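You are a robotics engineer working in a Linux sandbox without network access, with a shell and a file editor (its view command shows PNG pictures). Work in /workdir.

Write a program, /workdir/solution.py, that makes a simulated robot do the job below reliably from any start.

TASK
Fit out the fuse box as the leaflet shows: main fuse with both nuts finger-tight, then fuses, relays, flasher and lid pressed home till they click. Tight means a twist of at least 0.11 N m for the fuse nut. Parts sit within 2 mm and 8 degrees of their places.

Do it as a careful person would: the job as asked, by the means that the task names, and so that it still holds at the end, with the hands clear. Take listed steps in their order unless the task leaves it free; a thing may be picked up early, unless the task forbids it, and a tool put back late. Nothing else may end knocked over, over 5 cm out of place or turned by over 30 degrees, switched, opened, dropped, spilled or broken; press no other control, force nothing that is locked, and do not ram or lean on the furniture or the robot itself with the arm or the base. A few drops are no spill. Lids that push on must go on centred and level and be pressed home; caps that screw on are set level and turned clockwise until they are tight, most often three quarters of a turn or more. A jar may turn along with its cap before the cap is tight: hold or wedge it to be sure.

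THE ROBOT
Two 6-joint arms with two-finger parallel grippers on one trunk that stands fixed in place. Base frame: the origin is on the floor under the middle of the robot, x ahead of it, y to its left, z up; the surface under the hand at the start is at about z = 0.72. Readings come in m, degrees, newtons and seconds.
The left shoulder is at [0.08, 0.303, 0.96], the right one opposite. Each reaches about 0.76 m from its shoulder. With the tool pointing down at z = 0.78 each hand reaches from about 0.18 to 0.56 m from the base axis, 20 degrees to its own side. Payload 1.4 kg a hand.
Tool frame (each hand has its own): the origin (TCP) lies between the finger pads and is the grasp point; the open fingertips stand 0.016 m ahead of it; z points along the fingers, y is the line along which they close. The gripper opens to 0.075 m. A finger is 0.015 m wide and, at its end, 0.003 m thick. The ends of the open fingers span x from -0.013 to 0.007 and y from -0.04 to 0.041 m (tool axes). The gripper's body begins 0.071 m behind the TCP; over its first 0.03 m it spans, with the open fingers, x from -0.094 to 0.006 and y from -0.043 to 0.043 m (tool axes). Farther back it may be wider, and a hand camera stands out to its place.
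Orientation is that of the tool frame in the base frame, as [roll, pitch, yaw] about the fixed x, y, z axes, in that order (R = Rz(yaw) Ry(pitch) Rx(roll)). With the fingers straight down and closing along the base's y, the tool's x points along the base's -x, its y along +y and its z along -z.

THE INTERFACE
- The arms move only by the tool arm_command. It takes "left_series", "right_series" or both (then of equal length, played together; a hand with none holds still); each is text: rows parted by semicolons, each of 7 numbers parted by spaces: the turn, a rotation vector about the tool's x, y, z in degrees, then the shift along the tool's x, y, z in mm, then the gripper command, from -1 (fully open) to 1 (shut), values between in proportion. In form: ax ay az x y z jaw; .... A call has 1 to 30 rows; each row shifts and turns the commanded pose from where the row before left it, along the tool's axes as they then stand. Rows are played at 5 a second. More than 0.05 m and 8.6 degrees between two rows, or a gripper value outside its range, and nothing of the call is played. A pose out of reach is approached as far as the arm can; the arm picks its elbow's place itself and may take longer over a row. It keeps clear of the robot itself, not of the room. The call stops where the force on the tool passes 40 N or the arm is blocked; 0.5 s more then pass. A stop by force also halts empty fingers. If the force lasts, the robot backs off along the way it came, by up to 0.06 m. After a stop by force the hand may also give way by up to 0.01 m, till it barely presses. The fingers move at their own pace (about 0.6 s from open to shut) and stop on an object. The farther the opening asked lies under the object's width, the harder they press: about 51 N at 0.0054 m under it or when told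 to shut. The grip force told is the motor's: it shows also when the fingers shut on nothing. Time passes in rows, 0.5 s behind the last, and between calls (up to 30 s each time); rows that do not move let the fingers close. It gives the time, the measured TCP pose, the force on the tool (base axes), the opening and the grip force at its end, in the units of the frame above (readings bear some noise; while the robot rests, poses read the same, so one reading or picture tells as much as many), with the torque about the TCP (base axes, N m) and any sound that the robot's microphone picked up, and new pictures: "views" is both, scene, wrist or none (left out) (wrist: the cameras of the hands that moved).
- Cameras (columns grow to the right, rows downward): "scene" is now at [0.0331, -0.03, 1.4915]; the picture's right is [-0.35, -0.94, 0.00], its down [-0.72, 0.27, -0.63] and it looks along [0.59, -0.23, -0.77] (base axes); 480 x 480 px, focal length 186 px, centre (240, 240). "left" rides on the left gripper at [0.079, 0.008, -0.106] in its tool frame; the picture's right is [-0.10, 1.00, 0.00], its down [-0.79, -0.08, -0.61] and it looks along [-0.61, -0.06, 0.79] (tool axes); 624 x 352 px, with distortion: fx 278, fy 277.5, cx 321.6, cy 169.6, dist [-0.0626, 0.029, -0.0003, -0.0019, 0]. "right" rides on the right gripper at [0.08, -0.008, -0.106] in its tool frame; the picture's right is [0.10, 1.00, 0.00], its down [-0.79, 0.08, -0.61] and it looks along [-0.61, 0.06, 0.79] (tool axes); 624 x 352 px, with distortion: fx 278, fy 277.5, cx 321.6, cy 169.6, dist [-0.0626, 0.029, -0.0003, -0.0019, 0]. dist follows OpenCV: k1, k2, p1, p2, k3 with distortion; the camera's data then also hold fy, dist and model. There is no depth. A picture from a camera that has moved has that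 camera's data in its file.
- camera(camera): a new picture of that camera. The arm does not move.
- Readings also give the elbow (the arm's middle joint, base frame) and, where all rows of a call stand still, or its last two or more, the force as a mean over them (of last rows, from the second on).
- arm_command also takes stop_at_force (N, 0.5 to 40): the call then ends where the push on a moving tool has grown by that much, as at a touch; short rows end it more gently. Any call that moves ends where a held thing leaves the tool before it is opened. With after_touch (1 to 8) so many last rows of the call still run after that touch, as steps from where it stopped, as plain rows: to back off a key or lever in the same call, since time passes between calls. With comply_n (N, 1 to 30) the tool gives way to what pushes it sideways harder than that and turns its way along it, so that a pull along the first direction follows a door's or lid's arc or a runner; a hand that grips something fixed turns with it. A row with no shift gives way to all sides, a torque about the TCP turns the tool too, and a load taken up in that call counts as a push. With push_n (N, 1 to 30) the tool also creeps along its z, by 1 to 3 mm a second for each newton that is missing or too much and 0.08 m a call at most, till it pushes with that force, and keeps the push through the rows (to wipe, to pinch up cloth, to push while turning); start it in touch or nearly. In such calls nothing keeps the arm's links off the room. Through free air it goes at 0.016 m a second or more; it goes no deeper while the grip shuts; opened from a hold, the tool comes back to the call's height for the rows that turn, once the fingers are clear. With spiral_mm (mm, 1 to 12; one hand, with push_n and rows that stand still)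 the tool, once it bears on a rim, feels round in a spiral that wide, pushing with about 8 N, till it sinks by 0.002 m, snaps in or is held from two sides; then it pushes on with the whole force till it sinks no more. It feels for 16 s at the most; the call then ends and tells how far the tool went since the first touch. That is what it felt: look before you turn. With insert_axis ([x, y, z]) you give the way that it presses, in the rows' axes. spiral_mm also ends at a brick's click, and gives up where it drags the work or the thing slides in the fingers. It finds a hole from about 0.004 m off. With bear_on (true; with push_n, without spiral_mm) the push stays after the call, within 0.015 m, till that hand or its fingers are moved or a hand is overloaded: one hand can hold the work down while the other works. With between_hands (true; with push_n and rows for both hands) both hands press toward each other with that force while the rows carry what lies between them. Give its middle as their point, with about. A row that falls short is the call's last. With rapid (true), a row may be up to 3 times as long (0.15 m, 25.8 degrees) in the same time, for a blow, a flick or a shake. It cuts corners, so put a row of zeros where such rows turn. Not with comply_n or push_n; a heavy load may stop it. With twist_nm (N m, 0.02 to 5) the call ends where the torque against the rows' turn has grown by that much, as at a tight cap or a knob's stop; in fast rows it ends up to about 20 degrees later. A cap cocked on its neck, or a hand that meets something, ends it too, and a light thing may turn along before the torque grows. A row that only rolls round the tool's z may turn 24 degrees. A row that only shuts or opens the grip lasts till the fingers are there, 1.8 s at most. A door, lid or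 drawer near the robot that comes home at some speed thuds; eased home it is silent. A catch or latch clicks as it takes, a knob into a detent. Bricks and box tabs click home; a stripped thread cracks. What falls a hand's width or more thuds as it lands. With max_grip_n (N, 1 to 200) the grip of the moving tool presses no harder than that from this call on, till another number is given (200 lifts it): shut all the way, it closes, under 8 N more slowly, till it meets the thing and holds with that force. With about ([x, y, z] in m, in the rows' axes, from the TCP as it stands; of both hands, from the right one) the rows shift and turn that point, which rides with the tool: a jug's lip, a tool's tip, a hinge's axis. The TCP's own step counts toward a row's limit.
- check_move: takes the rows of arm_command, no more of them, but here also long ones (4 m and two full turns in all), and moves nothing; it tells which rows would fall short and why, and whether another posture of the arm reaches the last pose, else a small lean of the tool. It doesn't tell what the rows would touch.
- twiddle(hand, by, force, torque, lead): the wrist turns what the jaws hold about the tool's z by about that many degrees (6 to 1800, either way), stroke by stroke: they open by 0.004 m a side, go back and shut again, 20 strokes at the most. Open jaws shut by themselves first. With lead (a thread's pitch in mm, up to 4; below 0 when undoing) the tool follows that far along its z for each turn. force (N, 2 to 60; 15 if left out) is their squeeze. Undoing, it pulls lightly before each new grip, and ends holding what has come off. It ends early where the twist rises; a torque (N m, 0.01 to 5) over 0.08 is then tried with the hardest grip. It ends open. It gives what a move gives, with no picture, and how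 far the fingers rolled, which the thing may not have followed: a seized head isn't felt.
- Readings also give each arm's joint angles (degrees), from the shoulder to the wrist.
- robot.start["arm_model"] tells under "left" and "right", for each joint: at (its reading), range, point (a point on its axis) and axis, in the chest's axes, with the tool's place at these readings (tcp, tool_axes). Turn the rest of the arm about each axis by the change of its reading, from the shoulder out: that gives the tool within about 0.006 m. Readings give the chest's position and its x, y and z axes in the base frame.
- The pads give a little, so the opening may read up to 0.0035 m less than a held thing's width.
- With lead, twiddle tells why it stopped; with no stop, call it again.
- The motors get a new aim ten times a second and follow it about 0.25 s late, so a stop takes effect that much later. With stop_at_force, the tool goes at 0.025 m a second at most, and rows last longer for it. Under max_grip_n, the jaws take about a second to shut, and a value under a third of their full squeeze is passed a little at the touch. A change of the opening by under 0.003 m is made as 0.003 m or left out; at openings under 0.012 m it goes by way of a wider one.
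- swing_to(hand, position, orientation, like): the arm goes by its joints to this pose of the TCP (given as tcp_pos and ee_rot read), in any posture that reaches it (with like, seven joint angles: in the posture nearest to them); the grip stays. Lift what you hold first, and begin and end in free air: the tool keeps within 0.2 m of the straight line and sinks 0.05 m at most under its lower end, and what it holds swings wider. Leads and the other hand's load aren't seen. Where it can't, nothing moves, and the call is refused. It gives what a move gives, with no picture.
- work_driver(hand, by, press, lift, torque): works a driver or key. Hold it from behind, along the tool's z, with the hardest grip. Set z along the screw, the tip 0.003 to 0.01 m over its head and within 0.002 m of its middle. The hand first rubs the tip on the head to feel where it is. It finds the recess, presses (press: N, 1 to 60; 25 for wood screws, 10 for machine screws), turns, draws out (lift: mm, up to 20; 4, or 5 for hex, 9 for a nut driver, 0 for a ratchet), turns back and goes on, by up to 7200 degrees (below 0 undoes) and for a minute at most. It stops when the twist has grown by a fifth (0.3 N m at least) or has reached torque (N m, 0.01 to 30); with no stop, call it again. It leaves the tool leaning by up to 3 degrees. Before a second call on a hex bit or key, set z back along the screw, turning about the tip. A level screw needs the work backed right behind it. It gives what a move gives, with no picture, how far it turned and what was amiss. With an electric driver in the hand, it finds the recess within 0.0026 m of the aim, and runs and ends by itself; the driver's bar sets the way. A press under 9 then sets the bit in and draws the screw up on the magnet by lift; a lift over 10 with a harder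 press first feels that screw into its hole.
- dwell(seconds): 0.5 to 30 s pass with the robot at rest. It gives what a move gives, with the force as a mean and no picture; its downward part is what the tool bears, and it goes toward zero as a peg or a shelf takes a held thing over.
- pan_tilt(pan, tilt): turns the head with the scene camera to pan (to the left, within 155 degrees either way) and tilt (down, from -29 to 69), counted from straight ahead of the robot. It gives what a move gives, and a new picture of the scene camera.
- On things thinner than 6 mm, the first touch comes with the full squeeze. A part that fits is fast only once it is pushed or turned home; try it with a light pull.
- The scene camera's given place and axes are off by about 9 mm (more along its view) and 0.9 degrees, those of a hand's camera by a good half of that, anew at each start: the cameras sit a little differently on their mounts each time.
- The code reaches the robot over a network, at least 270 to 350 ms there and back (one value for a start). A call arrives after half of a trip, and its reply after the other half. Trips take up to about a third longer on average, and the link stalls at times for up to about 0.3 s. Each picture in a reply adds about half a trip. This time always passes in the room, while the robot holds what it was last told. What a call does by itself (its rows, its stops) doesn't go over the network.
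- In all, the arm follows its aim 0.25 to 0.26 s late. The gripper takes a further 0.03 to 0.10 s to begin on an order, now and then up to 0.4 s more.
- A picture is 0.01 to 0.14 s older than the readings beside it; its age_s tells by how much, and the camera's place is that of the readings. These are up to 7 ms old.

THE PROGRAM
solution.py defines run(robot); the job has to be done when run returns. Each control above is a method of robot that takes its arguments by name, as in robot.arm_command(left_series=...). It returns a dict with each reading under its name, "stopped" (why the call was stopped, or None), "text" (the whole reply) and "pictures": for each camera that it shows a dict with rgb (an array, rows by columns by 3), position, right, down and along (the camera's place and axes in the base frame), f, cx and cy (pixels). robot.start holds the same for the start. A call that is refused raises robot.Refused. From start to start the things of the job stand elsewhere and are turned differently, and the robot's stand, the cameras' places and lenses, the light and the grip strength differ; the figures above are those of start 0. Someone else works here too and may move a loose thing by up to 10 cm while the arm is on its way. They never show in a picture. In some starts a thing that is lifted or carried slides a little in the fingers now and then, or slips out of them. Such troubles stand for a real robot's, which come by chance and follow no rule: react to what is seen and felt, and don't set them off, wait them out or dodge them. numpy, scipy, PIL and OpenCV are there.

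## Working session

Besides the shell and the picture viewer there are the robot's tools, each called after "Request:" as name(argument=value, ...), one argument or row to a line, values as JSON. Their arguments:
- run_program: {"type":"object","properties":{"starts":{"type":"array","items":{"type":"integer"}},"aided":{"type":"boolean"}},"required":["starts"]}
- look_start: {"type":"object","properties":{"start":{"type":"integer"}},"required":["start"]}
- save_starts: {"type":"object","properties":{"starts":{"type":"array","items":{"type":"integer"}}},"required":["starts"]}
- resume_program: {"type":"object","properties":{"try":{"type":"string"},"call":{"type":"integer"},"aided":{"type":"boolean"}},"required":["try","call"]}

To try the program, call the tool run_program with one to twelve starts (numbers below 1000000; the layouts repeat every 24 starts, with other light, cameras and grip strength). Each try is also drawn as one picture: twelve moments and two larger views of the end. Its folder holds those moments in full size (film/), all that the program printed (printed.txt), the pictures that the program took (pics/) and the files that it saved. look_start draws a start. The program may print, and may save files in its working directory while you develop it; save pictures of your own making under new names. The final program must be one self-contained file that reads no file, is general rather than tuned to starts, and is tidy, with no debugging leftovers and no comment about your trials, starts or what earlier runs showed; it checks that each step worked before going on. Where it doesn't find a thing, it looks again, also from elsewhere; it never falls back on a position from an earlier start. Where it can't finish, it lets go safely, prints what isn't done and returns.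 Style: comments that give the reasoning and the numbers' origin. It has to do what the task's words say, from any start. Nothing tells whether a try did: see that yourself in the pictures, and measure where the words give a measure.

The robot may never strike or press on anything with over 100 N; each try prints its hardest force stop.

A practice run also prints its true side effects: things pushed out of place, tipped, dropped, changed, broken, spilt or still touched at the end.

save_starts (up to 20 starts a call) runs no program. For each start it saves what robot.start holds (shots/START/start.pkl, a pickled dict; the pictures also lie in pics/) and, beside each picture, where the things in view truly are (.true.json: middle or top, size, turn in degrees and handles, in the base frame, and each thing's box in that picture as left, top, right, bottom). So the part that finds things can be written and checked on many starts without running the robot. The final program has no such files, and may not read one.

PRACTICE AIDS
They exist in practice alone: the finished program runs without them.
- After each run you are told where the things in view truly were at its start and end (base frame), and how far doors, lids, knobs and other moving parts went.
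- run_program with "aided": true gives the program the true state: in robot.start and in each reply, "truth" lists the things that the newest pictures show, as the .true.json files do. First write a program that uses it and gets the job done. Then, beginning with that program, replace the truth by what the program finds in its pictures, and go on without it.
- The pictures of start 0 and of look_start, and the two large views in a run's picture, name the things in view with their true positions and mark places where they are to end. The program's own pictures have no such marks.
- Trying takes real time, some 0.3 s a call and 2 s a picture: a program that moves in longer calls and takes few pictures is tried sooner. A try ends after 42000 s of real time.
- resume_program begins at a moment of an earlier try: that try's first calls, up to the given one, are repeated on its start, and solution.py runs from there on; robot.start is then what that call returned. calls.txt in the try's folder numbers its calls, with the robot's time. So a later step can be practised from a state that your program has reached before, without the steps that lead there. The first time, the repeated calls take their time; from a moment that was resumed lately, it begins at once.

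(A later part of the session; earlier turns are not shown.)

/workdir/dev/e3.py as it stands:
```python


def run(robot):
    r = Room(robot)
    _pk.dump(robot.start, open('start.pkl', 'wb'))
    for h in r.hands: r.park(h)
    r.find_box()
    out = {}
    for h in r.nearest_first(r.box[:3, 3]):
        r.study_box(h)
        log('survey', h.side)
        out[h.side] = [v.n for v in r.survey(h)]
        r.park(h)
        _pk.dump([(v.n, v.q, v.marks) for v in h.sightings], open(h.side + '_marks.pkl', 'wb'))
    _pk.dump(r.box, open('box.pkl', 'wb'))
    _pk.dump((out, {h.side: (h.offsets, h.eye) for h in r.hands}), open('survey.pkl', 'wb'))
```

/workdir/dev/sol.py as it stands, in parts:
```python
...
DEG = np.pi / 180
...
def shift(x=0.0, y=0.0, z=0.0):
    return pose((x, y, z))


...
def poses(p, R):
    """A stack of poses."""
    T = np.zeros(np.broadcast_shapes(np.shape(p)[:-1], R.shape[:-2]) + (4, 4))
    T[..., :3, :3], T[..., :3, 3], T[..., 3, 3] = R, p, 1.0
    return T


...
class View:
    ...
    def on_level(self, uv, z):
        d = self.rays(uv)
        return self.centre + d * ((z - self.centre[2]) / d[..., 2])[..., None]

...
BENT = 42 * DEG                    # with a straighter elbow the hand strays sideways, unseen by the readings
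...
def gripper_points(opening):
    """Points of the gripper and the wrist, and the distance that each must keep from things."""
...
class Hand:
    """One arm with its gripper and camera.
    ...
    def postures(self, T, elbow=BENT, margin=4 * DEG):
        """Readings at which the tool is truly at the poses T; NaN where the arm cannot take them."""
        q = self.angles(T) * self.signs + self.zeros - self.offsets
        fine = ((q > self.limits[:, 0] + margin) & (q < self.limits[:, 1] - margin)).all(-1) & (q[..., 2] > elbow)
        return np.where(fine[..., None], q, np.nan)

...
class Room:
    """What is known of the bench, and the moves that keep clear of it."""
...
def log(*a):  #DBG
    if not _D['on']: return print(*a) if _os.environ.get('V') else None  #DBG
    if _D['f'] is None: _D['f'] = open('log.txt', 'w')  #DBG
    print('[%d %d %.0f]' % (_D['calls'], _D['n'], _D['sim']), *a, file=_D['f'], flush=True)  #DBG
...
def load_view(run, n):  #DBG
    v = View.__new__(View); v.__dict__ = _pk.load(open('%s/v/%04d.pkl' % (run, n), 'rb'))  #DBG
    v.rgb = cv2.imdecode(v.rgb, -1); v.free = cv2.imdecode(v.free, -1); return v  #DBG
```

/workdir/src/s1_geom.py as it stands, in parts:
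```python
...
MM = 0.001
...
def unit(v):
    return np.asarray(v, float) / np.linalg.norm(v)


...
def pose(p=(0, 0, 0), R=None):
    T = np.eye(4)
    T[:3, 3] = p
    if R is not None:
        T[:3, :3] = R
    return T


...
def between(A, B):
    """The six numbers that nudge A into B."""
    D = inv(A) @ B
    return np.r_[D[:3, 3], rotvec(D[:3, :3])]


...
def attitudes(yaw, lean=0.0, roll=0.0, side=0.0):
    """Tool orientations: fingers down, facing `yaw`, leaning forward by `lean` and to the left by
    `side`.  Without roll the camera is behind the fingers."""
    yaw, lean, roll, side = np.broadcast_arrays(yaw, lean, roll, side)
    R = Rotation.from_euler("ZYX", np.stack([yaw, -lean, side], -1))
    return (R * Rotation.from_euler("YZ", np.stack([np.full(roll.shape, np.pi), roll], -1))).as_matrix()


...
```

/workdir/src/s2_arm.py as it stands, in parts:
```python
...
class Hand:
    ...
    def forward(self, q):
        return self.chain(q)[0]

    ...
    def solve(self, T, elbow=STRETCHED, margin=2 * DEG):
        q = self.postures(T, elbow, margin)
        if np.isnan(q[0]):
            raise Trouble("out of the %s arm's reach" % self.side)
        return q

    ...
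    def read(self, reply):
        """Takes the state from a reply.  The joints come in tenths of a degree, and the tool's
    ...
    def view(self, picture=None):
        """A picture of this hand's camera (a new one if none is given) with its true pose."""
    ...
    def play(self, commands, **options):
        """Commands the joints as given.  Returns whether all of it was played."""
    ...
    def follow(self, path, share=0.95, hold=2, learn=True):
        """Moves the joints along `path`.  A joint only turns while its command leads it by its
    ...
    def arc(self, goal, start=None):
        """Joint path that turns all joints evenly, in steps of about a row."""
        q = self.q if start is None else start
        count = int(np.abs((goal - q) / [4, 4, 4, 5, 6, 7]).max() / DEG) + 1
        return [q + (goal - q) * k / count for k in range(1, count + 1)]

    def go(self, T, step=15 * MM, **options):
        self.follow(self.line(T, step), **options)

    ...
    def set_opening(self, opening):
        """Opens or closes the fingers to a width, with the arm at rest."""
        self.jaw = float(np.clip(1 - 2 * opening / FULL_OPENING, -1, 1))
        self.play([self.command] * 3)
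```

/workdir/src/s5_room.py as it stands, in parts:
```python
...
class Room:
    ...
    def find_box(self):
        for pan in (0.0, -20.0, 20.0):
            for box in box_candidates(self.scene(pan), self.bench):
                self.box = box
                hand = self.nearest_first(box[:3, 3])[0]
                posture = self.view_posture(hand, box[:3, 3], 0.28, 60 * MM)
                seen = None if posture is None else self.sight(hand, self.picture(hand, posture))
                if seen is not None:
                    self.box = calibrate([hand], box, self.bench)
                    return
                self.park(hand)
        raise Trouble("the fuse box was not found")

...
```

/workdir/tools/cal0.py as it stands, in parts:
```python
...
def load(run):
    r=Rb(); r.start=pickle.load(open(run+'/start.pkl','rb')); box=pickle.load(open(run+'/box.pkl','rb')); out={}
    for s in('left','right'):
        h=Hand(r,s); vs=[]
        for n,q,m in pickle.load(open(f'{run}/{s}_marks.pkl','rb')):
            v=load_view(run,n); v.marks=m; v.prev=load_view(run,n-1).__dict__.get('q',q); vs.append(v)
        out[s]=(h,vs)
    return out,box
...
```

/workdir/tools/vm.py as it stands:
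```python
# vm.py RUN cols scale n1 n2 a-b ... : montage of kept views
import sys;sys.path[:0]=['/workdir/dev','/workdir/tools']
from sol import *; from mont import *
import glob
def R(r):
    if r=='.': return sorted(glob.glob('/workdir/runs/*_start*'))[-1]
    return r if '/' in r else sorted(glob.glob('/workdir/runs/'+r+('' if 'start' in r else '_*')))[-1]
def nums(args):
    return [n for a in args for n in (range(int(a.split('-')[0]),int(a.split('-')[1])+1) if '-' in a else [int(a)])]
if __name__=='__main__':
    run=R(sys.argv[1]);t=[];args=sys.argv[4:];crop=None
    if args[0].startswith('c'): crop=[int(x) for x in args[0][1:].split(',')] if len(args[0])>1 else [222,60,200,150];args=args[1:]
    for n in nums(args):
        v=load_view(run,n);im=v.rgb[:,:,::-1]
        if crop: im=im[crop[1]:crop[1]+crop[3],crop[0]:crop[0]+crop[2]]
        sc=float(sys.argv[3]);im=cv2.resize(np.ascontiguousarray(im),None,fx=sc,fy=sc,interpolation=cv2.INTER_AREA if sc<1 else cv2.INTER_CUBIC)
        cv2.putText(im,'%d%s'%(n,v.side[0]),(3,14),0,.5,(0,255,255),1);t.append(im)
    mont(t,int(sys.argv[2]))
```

Request:
run_program(
  starts=[18],
)

```text
start 18: the program crashed; ended at 16 s after 5 calls; force stops 0; side effects: none; picture: runs/013_start18/film.png
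truly, at the start (base frame, m): main fuse middle [0.247, 0.086, 0.726], turned 18.0 degrees; ten amp fuse middle [0.69, 0.167, 0.722], turned 16.0 degrees; fifteen amp fuse middle [0.655, 0.092, 0.722], turned 23.0 degrees; twenty amp fuse middle [0.729, 0.094, 0.722], turned -153.0 degrees; ten amp fuse middle [0.72, -0.011, 0.722], turned -135.0 degrees; thirty amp fuse middle [0.505, 0.116, 0.727], turned -50.0 degrees; fifteen amp fuse middle [0.507, 0.097, 0.722], turned 60.0 degrees; five amp fuse middle [0.339, -0.009, 0.722], turned 12.0 degrees; twenty amp fuse middle [0.364, -0.083, 0.722], turned -170.0 degrees; horn relay middle [0.613, 0.202, 0.734], turned -125.0 degrees; fan relay middle [0.277, 0.04, 0.734], turned -108.0 degrees; pump relay middle [0.509, 0.248, 0.734], turned 11.0 degrees; flasher unit middle [0.353, 0.078, 0.734], turned -55.0 degrees; cartridge fuse middle [0.441, -0.114, 0.726], turned -134.0 degrees; cartridge fuse middle [0.692, 0.018, 0.726], turned 86.0 degrees; fuse nut middle [0.373, 0.038, 0.725], turned 146.0 degrees
truly, at the end (base frame, m): main fuse middle [0.247, 0.086, 0.726], turned 18.0 degrees; ten amp fuse middle [0.69, 0.167, 0.722], turned 16.0 degrees; fifteen amp fuse middle [0.655, 0.092, 0.722], turned 23.0 degrees; twenty amp fuse middle [0.729, 0.094, 0.722], turned -153.0 degrees; ten amp fuse middle [0.72, -0.011, 0.722], turned -135.0 degrees; thirty amp fuse middle [0.505, 0.116, 0.727], turned -50.0 degrees; fifteen amp fuse middle [0.507, 0.097, 0.722], turned 60.0 degrees; five amp fuse middle [0.339, -0.009, 0.722], turned 12.0 degrees; twenty amp fuse middle [0.364, -0.083, 0.722], turned -170.0 degrees; horn relay middle [0.613, 0.202, 0.734], turned -125.0 degrees; fan relay middle [0.277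, 0.04, 0.734], turned -108.0 degrees; pump relay middle [0.509, 0.248, 0.734], turned 11.0 degrees; flasher unit middle [0.353, 0.078, 0.734], turned -55.0 degrees; cartridge fuse middle [0.441, -0.114, 0.726], turned -134.0 degrees; fuse nut middle [0.373, 0.038, 0.725], turned 146.0 degrees; fuse box lid middle [0.236, 0.54, 0.749], turned 129.0 degrees
Traceback (most recent call last):
  File "solution.py", line 857, in run
    r.find_box()
    ~~~~~~~~~~^^
  File "solution.py", line 796, in find_box
    raise Trouble("the fuse box was not found")
<run_path>.Trouble: the fuse box was not found
```

```bash
cd /workdir; cat $(tools/last)/log.txt; tail -1 $(tools/last)/trace.txt | cut -c1-40
```

```text
2 9.3 5/0 send r tip [ 259.54 -423.65  9cat: /workdir/runs/013_start18/log.txt: No such file or directory
```

```bash
cd /workdir && sed -i 's/0.28, 60 \* MM/0.28, 48 * MM/' src/s5_room.py && tools/build dev/e3.py
```

```text
(no output)
```

Request:
run_program(
  starts=[18],
)

```text
start 18: the program crashed; ended at 93 s after 41 calls; force stops 0; side effects: none; picture: runs/014_start18/film.png
truly, at the start (base frame, m): main fuse middle [0.247, 0.086, 0.726], turned 18.0 degrees; ten amp fuse middle [0.69, 0.167, 0.722], turned 16.0 degrees; fifteen amp fuse middle [0.655, 0.092, 0.722], turned 23.0 degrees; twenty amp fuse middle [0.729, 0.094, 0.722], turned -153.0 degrees; ten amp fuse middle [0.72, -0.011, 0.722], turned -135.0 degrees; thirty amp fuse middle [0.505, 0.116, 0.727], turned -50.0 degrees; fifteen amp fuse middle [0.507, 0.097, 0.722], turned 60.0 degrees; five amp fuse middle [0.339, -0.009, 0.722], turned 12.0 degrees; twenty amp fuse middle [0.364, -0.083, 0.722], turned -170.0 degrees; horn relay middle [0.613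, 0.202, 0.734], turned -125.0 degrees; fan relay middle [0.277, 0.04, 0.734], turned -108.0 degrees; pump relay middle [0.509, 0.248, 0.734], turned 11.0 degrees; flasher unit middle [0.353, 0.078, 0.734], turned -55.0 degrees; cartridge fuse middle [0.441, -0.114, 0.726], turned -134.0 degrees; cartridge fuse middle [0.692, 0.018, 0.726], turned 86.0 degrees; fuse nut middle [0.373, 0.038, 0.725], turned 146.0 degrees
truly, at the end (base frame, m): main fuse middle [0.247, 0.086, 0.726], turned 18.0 degrees; ten amp fuse middle [0.69, 0.167, 0.722], turned 16.0 degrees; fifteen amp fuse middle [0.655, 0.092, 0.722], turned 23.0 degrees; twenty amp fuse middle [0.729, 0.094, 0.722], turned -153.0 degrees; ten amp fuse middle [0.72, -0.011, 0.722], turned -135.0 degrees; thirty amp fuse middle [0.505, 0.116, 0.727], turned -50.0 degrees; fifteen amp fuse middle [0.507, 0.097, 0.722], turned 60.0 degrees; twenty amp fuse middle [0.364, -0.083, 0.722], turned -170.0 degrees; horn relay middle [0.613, 0.202, 0.734], turned -125.0 degrees; fan relay middle [0.277, 0.04, 0.734], turned -108.0 degrees; pump relay middle [0.509, 0.248, 0.734], turned 11.0 degrees; flasher unit middle [0.353, 0.078, 0.734], turned -55.0 degrees; cartridge fuse middle [0.441, -0.114, 0.726], turned -134.0 degrees; cartridge fuse middle [0.692, 0.018, 0.726], turned 86.0 degrees; fuse nut middle [0.17, 0.351, 0.725], turned 5.0 degrees; fuse box lid middle [0.236, 0.54, 0.749], turned 129.0 degrees
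Traceback (most recent call last):
  File "solution.py", line 862, in run
    out[h.side] = [v.n for v in r.survey(h)]
                                ~~~~~~~~^^^
  File "solution.py", line 828, in survey
    views.append(self.picture(hand, posture))
                 ~~~~~~~~~~~~^^^^^^^^^^^^^^^
  File "solution.py", line 765, in picture
    self.travel(hand, posture)
    ~~~~~~~~~~~^^^^^^^^^^^^^^^
  File "solution.py", line 741, in travel
    hand.follow(self.route(hand, goal))
    ~~~~~~~~~~~^^^^^^^^^^^^^^^^^^^^^^^^
  File "solution.py", line 394, in follow
    raise Trouble("the %s arm was stopped: %s" % (self.side, self.reply["stopped"]))
<run_path>.Trouble: the left arm was stopped: None
```

```bash
cd /workdir; cat $(tools/last)/log.txt; tail -1 $(tools/last)/trace.txt | cut -c1-40
```

```text
[4 2 17] cal left 1 [-0.    0.22  0.23  1.98  1.81  0.83] [-0.24 -0.04 -0.04  0.08  0.07  0.02] [392.42 203.5  749.99] 28.63 0.48
[6 3 26] cal left 2 [-0.01 -0.28  0.47  2.64  1.65  1.25] [-1.99  0.99  3.09 -0.09  0.01  0.01] [389.96 200.86 751.2 ] 29.01 0.56
[10 5 37] cal left 4 [-0.01  0.14  0.31  2.17  1.    2.18] [-0.81  2.39  2.31  0.05  0.11  0.01] [391.4  196.98 749.36] 29.95 0.77
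[16 8 57] cal left 7 [-0.    0.44  0.45  1.93  0.99  2.08] [-0.56  2.95  1.61  0.15  0.22  0.09] [391.46 196.94 747.53] 29.91 0.79
[26 13 86] cal left 12 [-0.    0.27  0.59  1.83  1.01  2.28] [ 0.1   2.22  2.52  0.15  0.02 -0.09] [391.55 197.11 746.71] 30.15 0.86
[26 13 86] survey left
[27 13 92] rebase refused
27 92.2 73/3 send l tip [191.3  377.83 8
```

```bash
cd /workdir && tail -3 $(tools/last)/trace.txt | cut -c1-700; python3 tools/vm.py . 4 0.66 1-13
```

```text
25 85.2 67/3 send l tip [326.94 107.11 877.37] q [ 46.69  14.4  108.6   58.1  120.96 109.42] F [-1.   1.5  0.2] M [0.   0.02 0.  ] op 0.0749 0.1 
26 86.3 67/3 send l tip [326.94 107.07 877.37] q [ 46.69  14.4  108.59  58.09 120.96 109.42] F [-0.53  0.68 -0.1 ] M [ 0.01  0.01 -0.01] op 0.0749 0.1 
27 92.2 73/3 send l tip [191.3  377.83 843.82] q [-28.99   1.   133.94  57.13 102.22  58.28] F [ 1.9 -0.7 -0.1] M [0.02 0.05 0.01] op 0.0749 0.0  left hand out of reach, approached as far as the arm can: row 21 (row 21: the arm would meet the robot's body; short by 0.008 m and 1.0 degrees)
```

View /workdir/pics/a.png

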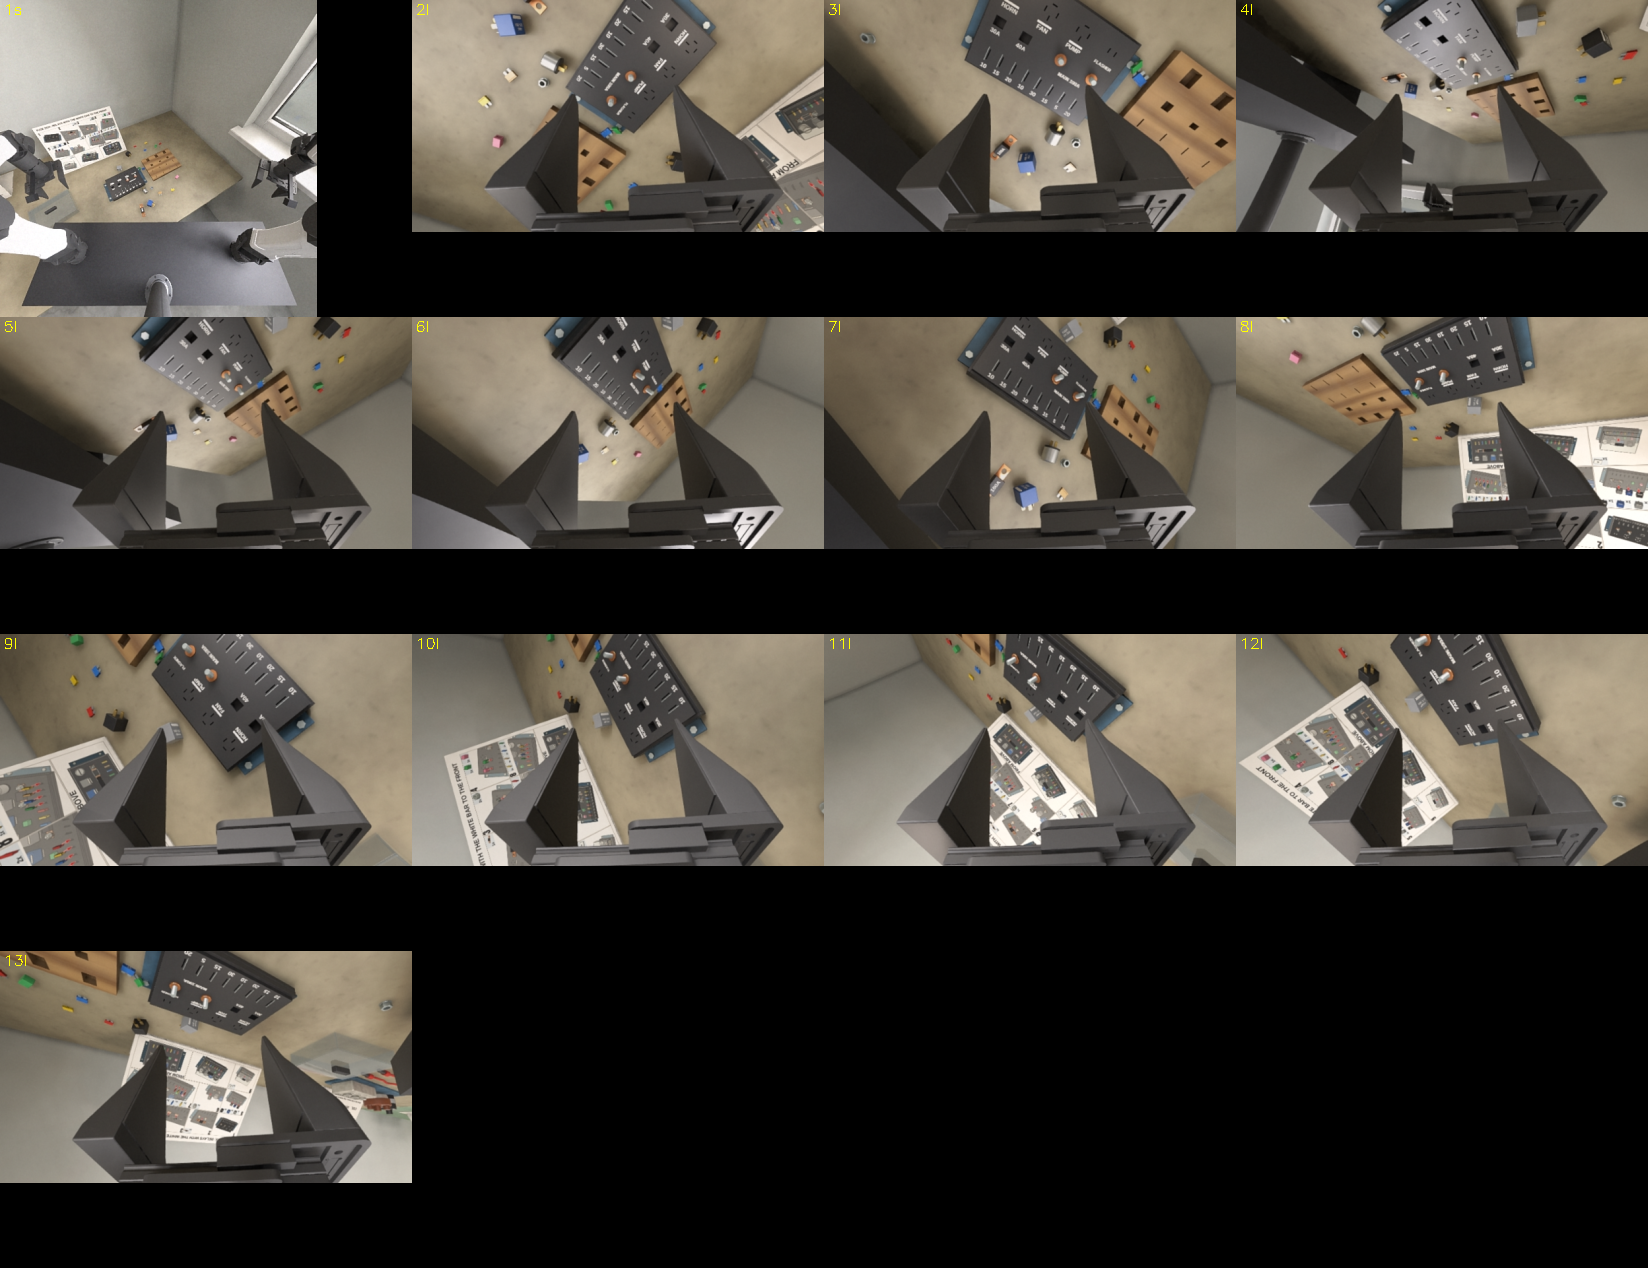

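```bash
cd /workdir && export OMP_NUM_THREADS=1; cat > /tmp/t.py <<'E'
import sys;sys.path[:0]=['/workdir/dev','/workdir/tools']
from sol import *; import pickle
v=load_view('runs/014_start18',1)
for z in(.85,.87,.893): print(z,v.on_level(np.array([[70,336],[430,336],[448,462],[33,462]],float),z)[:,:2].round(3).tolist())
class Rb: pass
r=Rb();r.start=pickle.load(open('shots/0/start.pkl','rb'));L,R=Hand(r,'left'),Hand(r,'right')
Rs=Rotation.random(20000,random_state=0).as_matrix()
def marg(h,T):
    q=h.postures(T,BENT,0);return np.nan_to_num(np.minimum(np.minimum(q-h.limits[:,0],h.limits[:,1]-q).min(1),np.minimum(q[:,2]-BENT,65*DEG-np.abs(q[:,4]-90*DEG))),nan=-1),q
for p in[(.32,0,.82),(.38,0,.82),(.44,0,.82),(.38,.1,.82),(.38,-.1,.82),(.38,0,.9)]:
  Th=poses(np.array(p),Rs)@shift(z=-.014);mh,qh=marg(L,Th);out=[]
  for f in(1,-1):
    G=np.array([[0,0,-1],[f,0,0],[0,f,0.]]);G[:,0]=np.cross(G[:,1],G[:,2])
    Ti=poses(np.array(p),Rs@G)@shift(z=-.016);mi,qi=marg(R,Ti);m=np.minimum(mh,mi)
    pts,rad=gripper_points(.02)
    low=np.minimum(*[(T[:,2,:3]@pts[::5].T+T[:,2,3:]-rad[::5]).min(1) for T in(Th,Ti)]);m[low<.76]=-1
    k=m.argmax();print(p,f,'n',(m>5*DEG).sum(),'marg %.0f'%(m[k]/DEG),'zh',Th[k,:3,2],'zi',Ti[k,:3,2],'xi',Ti[k,:3,0],(qh[k]/DEG).round(),(qi[k]/DEG).round())
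E
python3 /tmp/t.py
```

```text
0.85 [[0.145, 0.482], [0.144, -0.539], [-0.104, -0.446], [-0.104, 0.444]]
0.87 [[0.142, 0.467], [0.141, -0.522], [-0.1, -0.432], [-0.099, 0.43]]
0.893 [[0.138, 0.45], [0.137, -0.503], [-0.095, -0.416], [-0.094, 0.414]]
(0.32, 0, 0.82) 1 n 148 marg 26 zh [-0.33 -0.33 -0.88] zi [ 0.8   0.4  -0.45] xi [ 0.5  -0.86  0.14] [32. 44. 87. 55. 63. 59.] [ 71.  32. 148. -55. 129. -75.]
(0.32, 0, 0.82) -1 n 191 marg 26 zh [-0.5  -0.4  -0.77] zi [ 0.2   0.81 -0.55] xi [-0.85  0.43  0.32] [28. 48. 88. 62. 54. 92.] [ 27.  28. 143. -36.  51.  80.]
(0.38, 0, 0.82) 1 n 95 marg 28 zh [-0.3  -0.42 -0.86] zi [ 0.68  0.54 -0.5 ] xi [ 0.67 -0.73  0.12] [26. 52. 75. 59. 59. 65.] [ 55.  31. 147. -57. 104. -90.]
(0.38, 0, 0.82) -1 n 213 marg 33 zh [-0.29 -0.44 -0.85] zi [ 0.4   0.75 -0.53] xi [-0.87  0.5   0.04] [26. 48. 83. 54. 58. 85.] [ 27.  30. 139. -42.  61.  73.]
(0.44, 0, 0.82) 1 n 43 marg 18 zh [-0.19 -0.34 -0.92] zi [ 0.51  0.77 -0.38] xi [ 0.84 -0.54  0.03] [25. 56. 62. 63. 68. 82.] [  36.   39.  142.  -67.   71. -100.]
(0.44, 0, 0.82) -1 n 200 marg 34 zh [-0.11 -0.47 -0.88] zi [ 0.58  0.69 -0.44] xi [-0.81  0.55 -0.2 ] [24. 50. 76. 48. 62. 78.] [ 26.  36. 133. -51.  68.  66.]
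(0.38, 0.1, 0.82) 1 n 167 marg 30 zh [-0.24 -0.48 -0.84] zi [ 0.78  0.42 -0.46] xi [ 0.58 -0.77  0.27] [13. 43. 91. 54. 59. 44.] [ 67.  43. 121. -41. 123. -88.]
(0.38, 0.1, 0.82) -1 n 327 marg 36 zh [-0.11 -0.47 -0.88] zi [ 0.58  0.69 -0.44] xi [-0.81  0.55 -0.2 ] [ 13.  34. 105.  41.  61.  66.] [ 45.  37. 131. -52.  85.  75.]
(0.38, -0.1, 0.82) 1 n 24 marg 16 zh [-0.31 -0.65 -0.7 ] zi [ 0.75  0.28 -0.59] xi [ 0.58 -0.71  0.4 ] [34. 60. 67. 45. 45. 67.] [  49.   23.  157.  -50.  113. -102.]
(0.38, -0.1, 0.82) -1 n 114 marg 22 zh [-0.11 -0.74 -0.67] zi [ 0.64  0.47 -0.62] xi [-0.76  0.49 -0.42] [34. 47. 95. 11. 48. 92.] [ 22.  12. 153. -36.  78.  49.]
(0.38, 0, 0.9) 1 n 99 marg 24 zh [-0.12 -0.36 -0.93] zi [ 0.89  0.38 -0.26] xi [ 0.44 -0.85  0.27] [30. 38. 74. 63. 68. 56.] [ 63.  27. 145. -63. 128. -94.]
(0.38, 0, 0.9) -1 n 275 marg 31 zh [-0.15 -0.55 -0.82] zi [ 0.63  0.59 -0.51] xi [-0.76  0.59 -0.26] [25. 33. 89. 50. 56. 75.] [ 35.   7. 142. -28.  83.  68.]
```

```bash
cd /workdir && cat > dev/e4.py <<'E'


def check(h, T, tag):
    d = between(h.forward(h.command), T)
    r = h.robot.check_move(**{h.side + '_series': ' '.join('%.3f' % v for v in (*d[3:] / DEG, *d[:3] / MM, h.jaw))})
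    log(tag, r['text'][:260].replace('\n', '|'))
    return r


def run(robot):
    r = Room(robot); L, R = r.hands
    # plate
    res = []
    for lean, roll in ((0, 0), (0, 90), (-30, 0), (-30, 90), (20, 0)):
        for z in (.76, .84, .92):
            A = pose((.36, -.36, max(z, .83)), attitudes(-12 * DEG, lean * DEG, roll * DEG))
            R.follow(R.arc(R.solve(A)))
            rows = [between(R.forward(R.command), A @ np.eye(4))]
            B = A.copy(); B[2, 3] = z; C = B.copy(); C[0, 3] = .12
            ds = [between(R.forward(R.command), B), between(B, C)]
            t = robot.check_move(right_series=';'.join(' '.join('%.3f' % v for v in (*d[3:] / DEG, *d[:3] / MM, -1)) for d in ds))['text']
            log(lean, roll, z, t[:300].replace('\n', '|'))
    zh, zi = unit((-0.29, -0.44, -0.85)), np.array((0.4, 0.75, -0.53)); zi = unit(zi - zh * (zi @ zh))
    Rh = np.array([-zi, np.cross(zh, -zi), zh]).T
    Ri = np.array([np.cross(-zh, zi), -zh, zi]).T
    p = np.array((.38, 0, .86))
    Th = pose(p, Rh) @ shift(z=-.014); Ti = pose(p, Ri) @ shift(z=-.016 - .006)
    L.set_opening(.019); R.set_opening(.016)
    R.follow(R.arc(R.solve(Ti @ shift(z=-.08))))
    L.follow(L.arc(L.solve(Th @ shift(z=-.08)))); L.go(Th)
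    for gap in (.04, .02, .01, 0, -.005, -.01, -.02):
        check(R, Ti @ shift(z=-gap), 'gap %s' % gap)
    for gap in (.04, .02, .01, 0):
        try: R.go(Ti @ shift(z=-gap), 5 * MM)
        except Trouble as e: log(e)
        R.play([R.command]); L.view(); R.view()
E
tools/build dev/e4.py
```

```text
(no output)
```

Request:
run_program(
  starts=[0],
)

```text
start 0: the program crashed; ended at 26 s after 16 calls; force stops 0; side effects: none; picture: runs/015_start0/film.png
truly, at the start (base frame, m): main fuse middle [0.423, 0.041, 0.726], turned 75.0 degrees; ten amp fuse middle [0.687, -0.377, 0.722], turned -41.0 degrees; fifteen amp fuse middle [0.418, -0.273, 0.722], turned -97.0 degrees; ten amp fuse middle [0.31, -0.424, 0.722], turned 39.0 degrees; fifteen amp fuse middle [0.568, -0.593, 0.722], turned 131.0 degrees; twenty amp fuse middle [0.314, -0.215, 0.722], turned -153.0 degrees; horn relay middle [0.728, -0.453, 0.734], turned 116.0 degrees; fan relay middle [0.699, -0.281, 0.734], turned -164.0 degrees; pump relay middle [0.415, -0.172, 0.734], turned -63.0 degrees; flasher unit middle [0.475, -0.566, 0.734], turned -99.0 degrees; cartridge fuse middle [0.368, -0.27, 0.726], turned 63.0 degrees; fuse nut middle [0.445, -0.114, 0.725], turned -123.0 degrees; fuse nut middle [0.503, -0.306, 0.725], turned -139.0 degrees; fuse box lid middle [0.673, 0.062, 0.749], turned -178.0 degrees; fuse block middle [0.517, -0.439, 0.728], turned -100.0 degrees; short lead boot middle [0.596, 0.477, 0.728], turned 170.0 degrees
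truly, at the end (base frame, m): main fuse middle [0.423, 0.041, 0.726], turned 75.0 degrees; ten amp fuse middle [0.687, -0.377, 0.722], turned -41.0 degrees; ten amp fuse middle [0.31, -0.424, 0.722], turned 39.0 degrees; twenty amp fuse middle [0.314, -0.215, 0.722], turned -153.0 degrees; horn relay middle [0.728, -0.453, 0.734], turned 116.0 degrees; fan relay middle [0.699, -0.281, 0.734], turned -164.0 degrees; pump relay middle [0.415, -0.172, 0.734], turned -63.0 degrees; flasher unit middle [0.475, -0.566, 0.734], turned -99.0 degrees; cartridge fuse middle [0.368, -0.27, 0.726], turned 63.0 degrees; fuse nut middle [0.445, -0.114, 0.725], turned -123.0 degrees; fuse nut middle [0.503, -0.306, 0.725], turned -139.0 degrees; fuse box lid middle [0.673, 0.062, 0.749], turned -178.0 degrees; fuse block middle [0.517, -0.439, 0.728], turned -100.0 degrees; short lead boot middle [0.596, 0.477, 0.728], turned 170.0 degrees; long lead boot middle [0.633, 0.416, 0.728], turned -10.0 degrees; long lead boot middle [0.676, 0.409, 0.728], turned -10.0 degrees
Traceback (most recent call last):
  File "solution.py", line 867, in run
    R.follow(R.arc(R.solve(A)))
                   ~~~~~~~^^^
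  File "solution.py", line 300, in solve
    raise Trouble("out of the %s arm's reach" % self.side)
<run_path>.Trouble: out of the right arm's reach
```

```bash
cd /workdir && cut -d']' -f2- $(tools/last)/log.txt; tail -4 $(tools/last)/trace.txt | cut -c1-400;  python3 tools/vm.py . 4 0.66 1-8
```

```text
 0 0 0.76 right hand would fall short: row 2 (row 2: the arm would meet the robot's body; short by 0.082 m and 0.0 degrees; no clear posture reaches the last pose from here)
 0 0 0.84 right hand would fall short: row 2 (row 2: the arm would meet the robot's body; short by 0.092 m and 0.0 degrees; no clear posture reaches the last pose from here)
 0 0 0.92 right hand would fall short: row 2 (row 2: the arm would meet the robot's body; short by 0.039 m and 0.0 degrees; no clear posture reaches the last pose from here; it does with the tool turned by [3.0, 15.0, 0.0] degrees about the base axes)
 0 90 0.76 right hand would fall short: row 2 (row 2: the arm would meet the robot's body; short by 0.125 m and 0.0 degrees; no clear posture reaches the last pose from here)
 0 90 0.84 right hand would fall short: row 2 (row 2: the arm would meet the robot's body; short by 0.098 m and 0.0 degrees; no clear posture reaches the last pose from here)
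 0 90 0.92 right hand would fall short: row 2 (row 2: the arm would meet the robot's body; short by 0.051 m and 0.0 degrees; no clear posture reaches the last pose from here)
 -30 0 0.76 right hand would fall short: row 2 (row 2: the arm would meet the robot's body; short by 0.044 m and 0.0 degrees; no clear posture reaches the last pose from here)
 -30 0 0.84 right hand would fall short: row 2 (row 2: the arm would meet the robot's body; short by 0.066 m and 0.0 degrees; no clear posture reaches the last pose from here)
5 14.0 8/0 send r tip [ 359.63 -360.31  824.28] q [-19.56  16.32 119.18  44.59  90.    82.57] F [-0.9  0.2 -0.4] M [ 0.01 -0.01 -0.02] op 0.0749 0.1 
6 17.0 10/0 send r tip [ 360.21 -360.11  904.53] q [-19.5    9.27 108.16  62.29  89.98  82.5 ] F [0.  0.5 0.2] M [ 0.   -0.03 -0.04] op 0.0749 0.1 
7 23.7 13/0 send r tip [ 351.59 -358.66  815.93] q [-11.57  53.59  73.7   82.71  89.84   0.89] F [ 0.7 -0.6 -0.1] M [-0.03 -0.01 -0.02] op 0.0749 0.1 
8 25.9 15/0 send r tip [ 351.24 -358.42  822.94] q [-11.49  53.58  72.5   84.62  89.82   0.42] F [ 1.3 -0.2 -1. ] M [-0.04 -0.01  0.02] op 0.0749 0.1 Traceback (most recent call last):
  File "/workdir/tools/vm.py", line 14, in <module>
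    v=load_view(run,n);im=v.rgb[:,:,::-1]
  File "/workdir/dev/sol.py", line 849, in load_view
    v = View.__new__(View); v.__dict__ = _pk.load(open('%s/v/%04d.pkl' % (run, n), 'rb'))  #DBG
                                                  ~~~~^^^^^^^^^^^^^^^^^^^^^^^^^^^^^^^^^^
FileNotFoundError: [Errno 2] No such file or directory: '/workdir/runs/015_start0/v/0001.pkl'
```

View /workdir/pics/a.png

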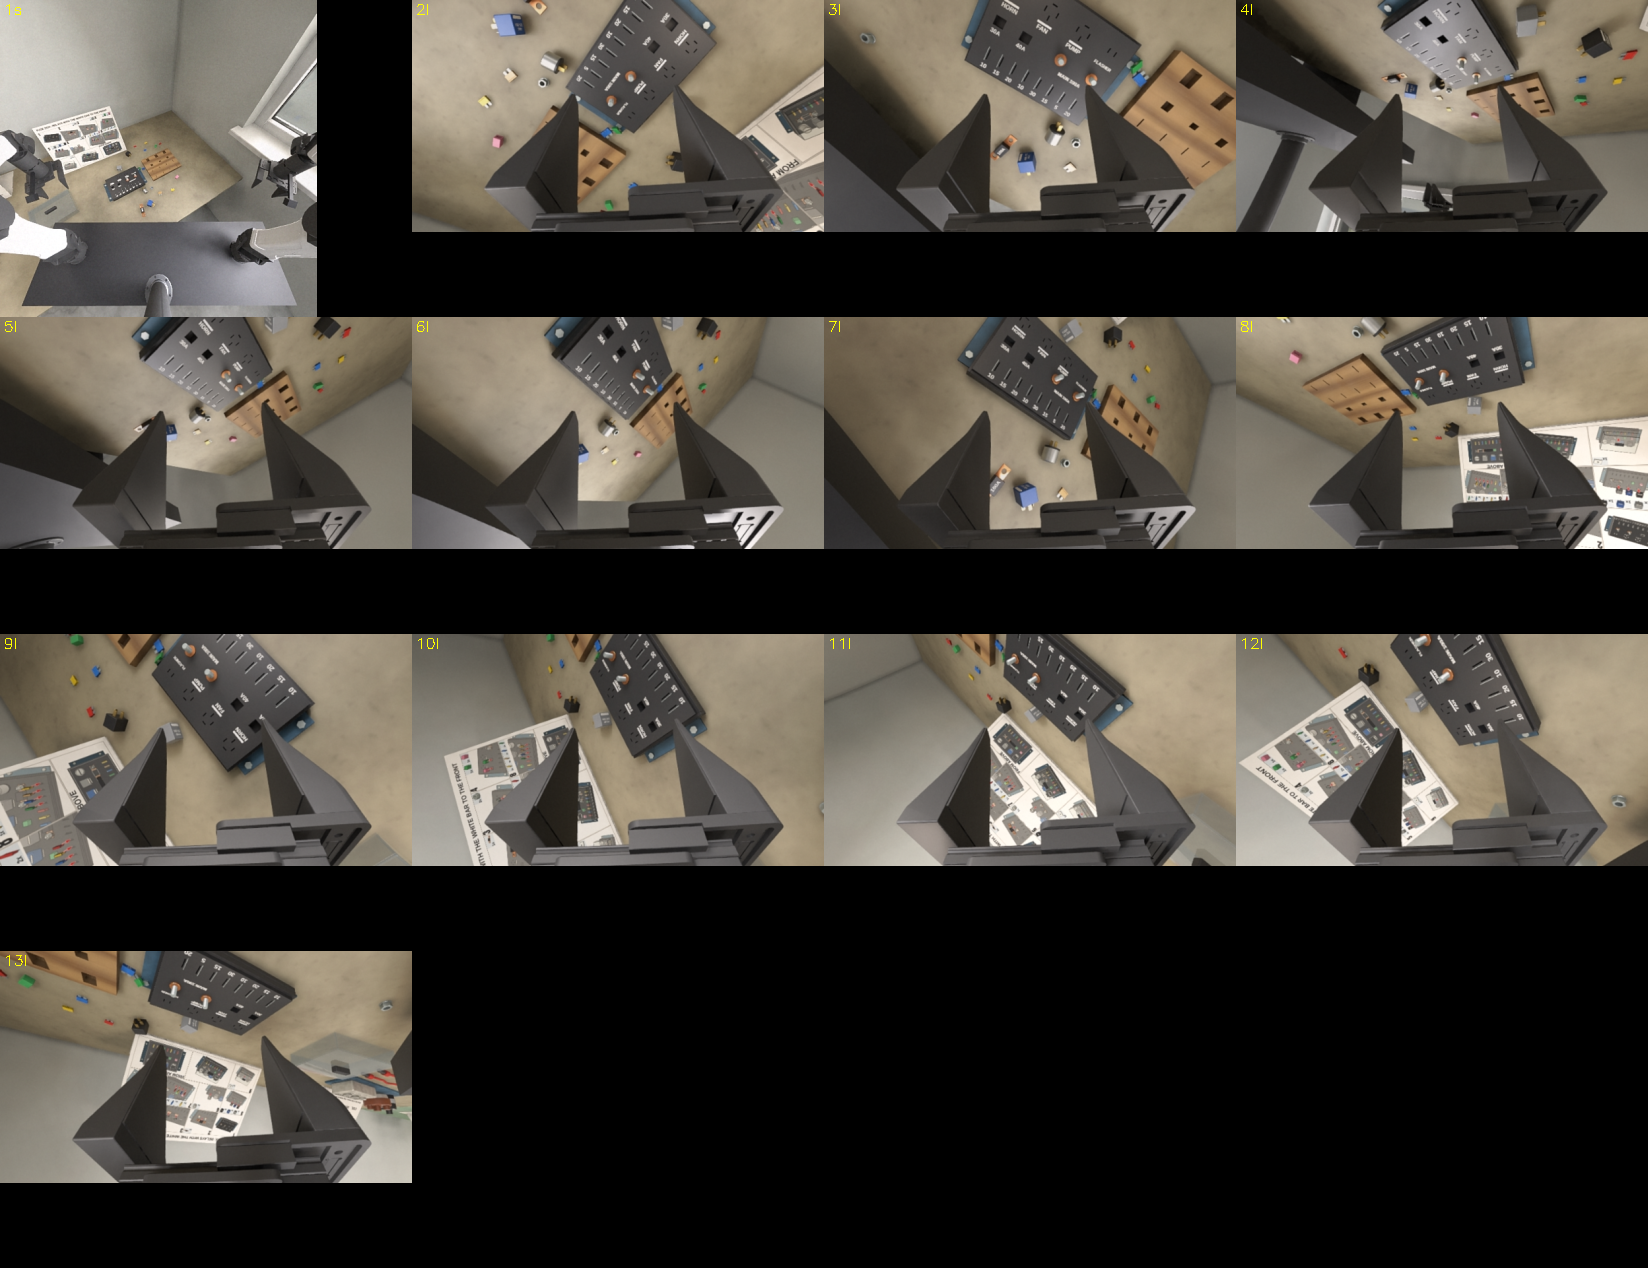

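```bash
cd /workdir && python3 - <<'E'
s=open('dev/e4.py').read()
a=s.index("    # plate");b=s.index("    zh, zi")
open('dev/e4.py','w').write(s[:a]+s[b:])
E
tools/build dev/e4.py
```

```text
(no output)
```

Request:
run_program(
  starts=[0],
)

```text
start 0: the program ran to its end; ended at 39 s after 28 calls; force stops 0; side effects: none; picture: runs/016_start0/film.png
truly, at the start (base frame, m): main fuse middle [0.423, 0.041, 0.726], turned 75.0 degrees; ten amp fuse middle [0.687, -0.377, 0.722], turned -41.0 degrees; fifteen amp fuse middle [0.418, -0.273, 0.722], turned -97.0 degrees; ten amp fuse middle [0.31, -0.424, 0.722], turned 39.0 degrees; fifteen amp fuse middle [0.568, -0.593, 0.722], turned 131.0 degrees; twenty amp fuse middle [0.314, -0.215, 0.722], turned -153.0 degrees; horn relay middle [0.728, -0.453, 0.734], turned 116.0 degrees; fan relay middle [0.699, -0.281, 0.734], turned -164.0 degrees; pump relay middle [0.415, -0.172, 0.734], turned -63.0 degrees; flasher unit middle [0.475, -0.566, 0.734], turned -99.0 degrees; cartridge fuse middle [0.368, -0.27, 0.726], turned 63.0 degrees; fuse nut middle [0.445, -0.114, 0.725], turned -123.0 degrees; fuse nut middle [0.503, -0.306, 0.725], turned -139.0 degrees; fuse box lid middle [0.673, 0.062, 0.749], turned -178.0 degrees; fuse block middle [0.517, -0.439, 0.728], turned -100.0 degrees; short lead boot middle [0.596, 0.477, 0.728], turned 170.0 degrees
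truly, at the end (base frame, m): main fuse middle [0.423, 0.041, 0.726], turned 75.0 degrees; thirty amp fuse middle [0.712, -0.109, 0.722], turned -74.0 degrees; five amp fuse middle [0.674, -0.088, 0.722], turned 121.0 degrees; horn relay middle [0.728, -0.453, 0.734], turned 116.0 degrees; fan relay middle [0.699, -0.281, 0.734], turned -164.0 degrees; pump relay middle [0.415, -0.172, 0.734], turned -63.0 degrees; fuse nut middle [0.445, -0.114, 0.725], turned -123.0 degrees; fuse box lid middle [0.673, 0.062, 0.749], turned -178.0 degrees
```

```bash
cd /workdir && cut -d']' -f2- $(tools/last)/log.txt; tail -4 $(tools/last)/trace.txt | cut -c1-400;  python3 tools/vm.py . 4 0.66 1-8
```

```text
 gap 0.04 every row is in reach
 gap 0.02 every row is in reach
 gap 0.01 every row is in reach
 gap 0 every row is in reach
 gap -0.005 every row is in reach
 gap -0.01 every row is in reach
 gap -0.02 every row is in reach
10 31.9 27/0 send r tip [373.49 -12.7  868.34] q [ 24.78  17.7  140.02 -29.98  59.01  71.1 ] F [-0.5  0.5  0.3] M [ 0.01  0.01 -0.03] op 0.0162 0.1 
11 33.1 28/0 send r tip [373.48 -12.72 868.38] q [ 24.78  17.68 140.   -29.91  59.01  71.09] F [-0.16 -0.1   0.39] M [0.02 0.   0.03] op 0.0162 0.0 
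12 36.4 32/1 send r tip [378.12  -4.64 863.61] q [ 25.85  19.81 138.51 -30.89  60.08  71.92] F [-0.1 -1.1  1.2] M [-0.01 -0.02 -0.01] op 0.0162 0.1 
13 37.5 32/1 send r tip [378.17  -4.74 863.64] q [ 25.83  19.79 138.49 -30.82  60.07  71.9 ] F [ 0.09 -0.11  0.47] M [ 0.01  0.02 -0.02] op 0.0162 0.0 
```

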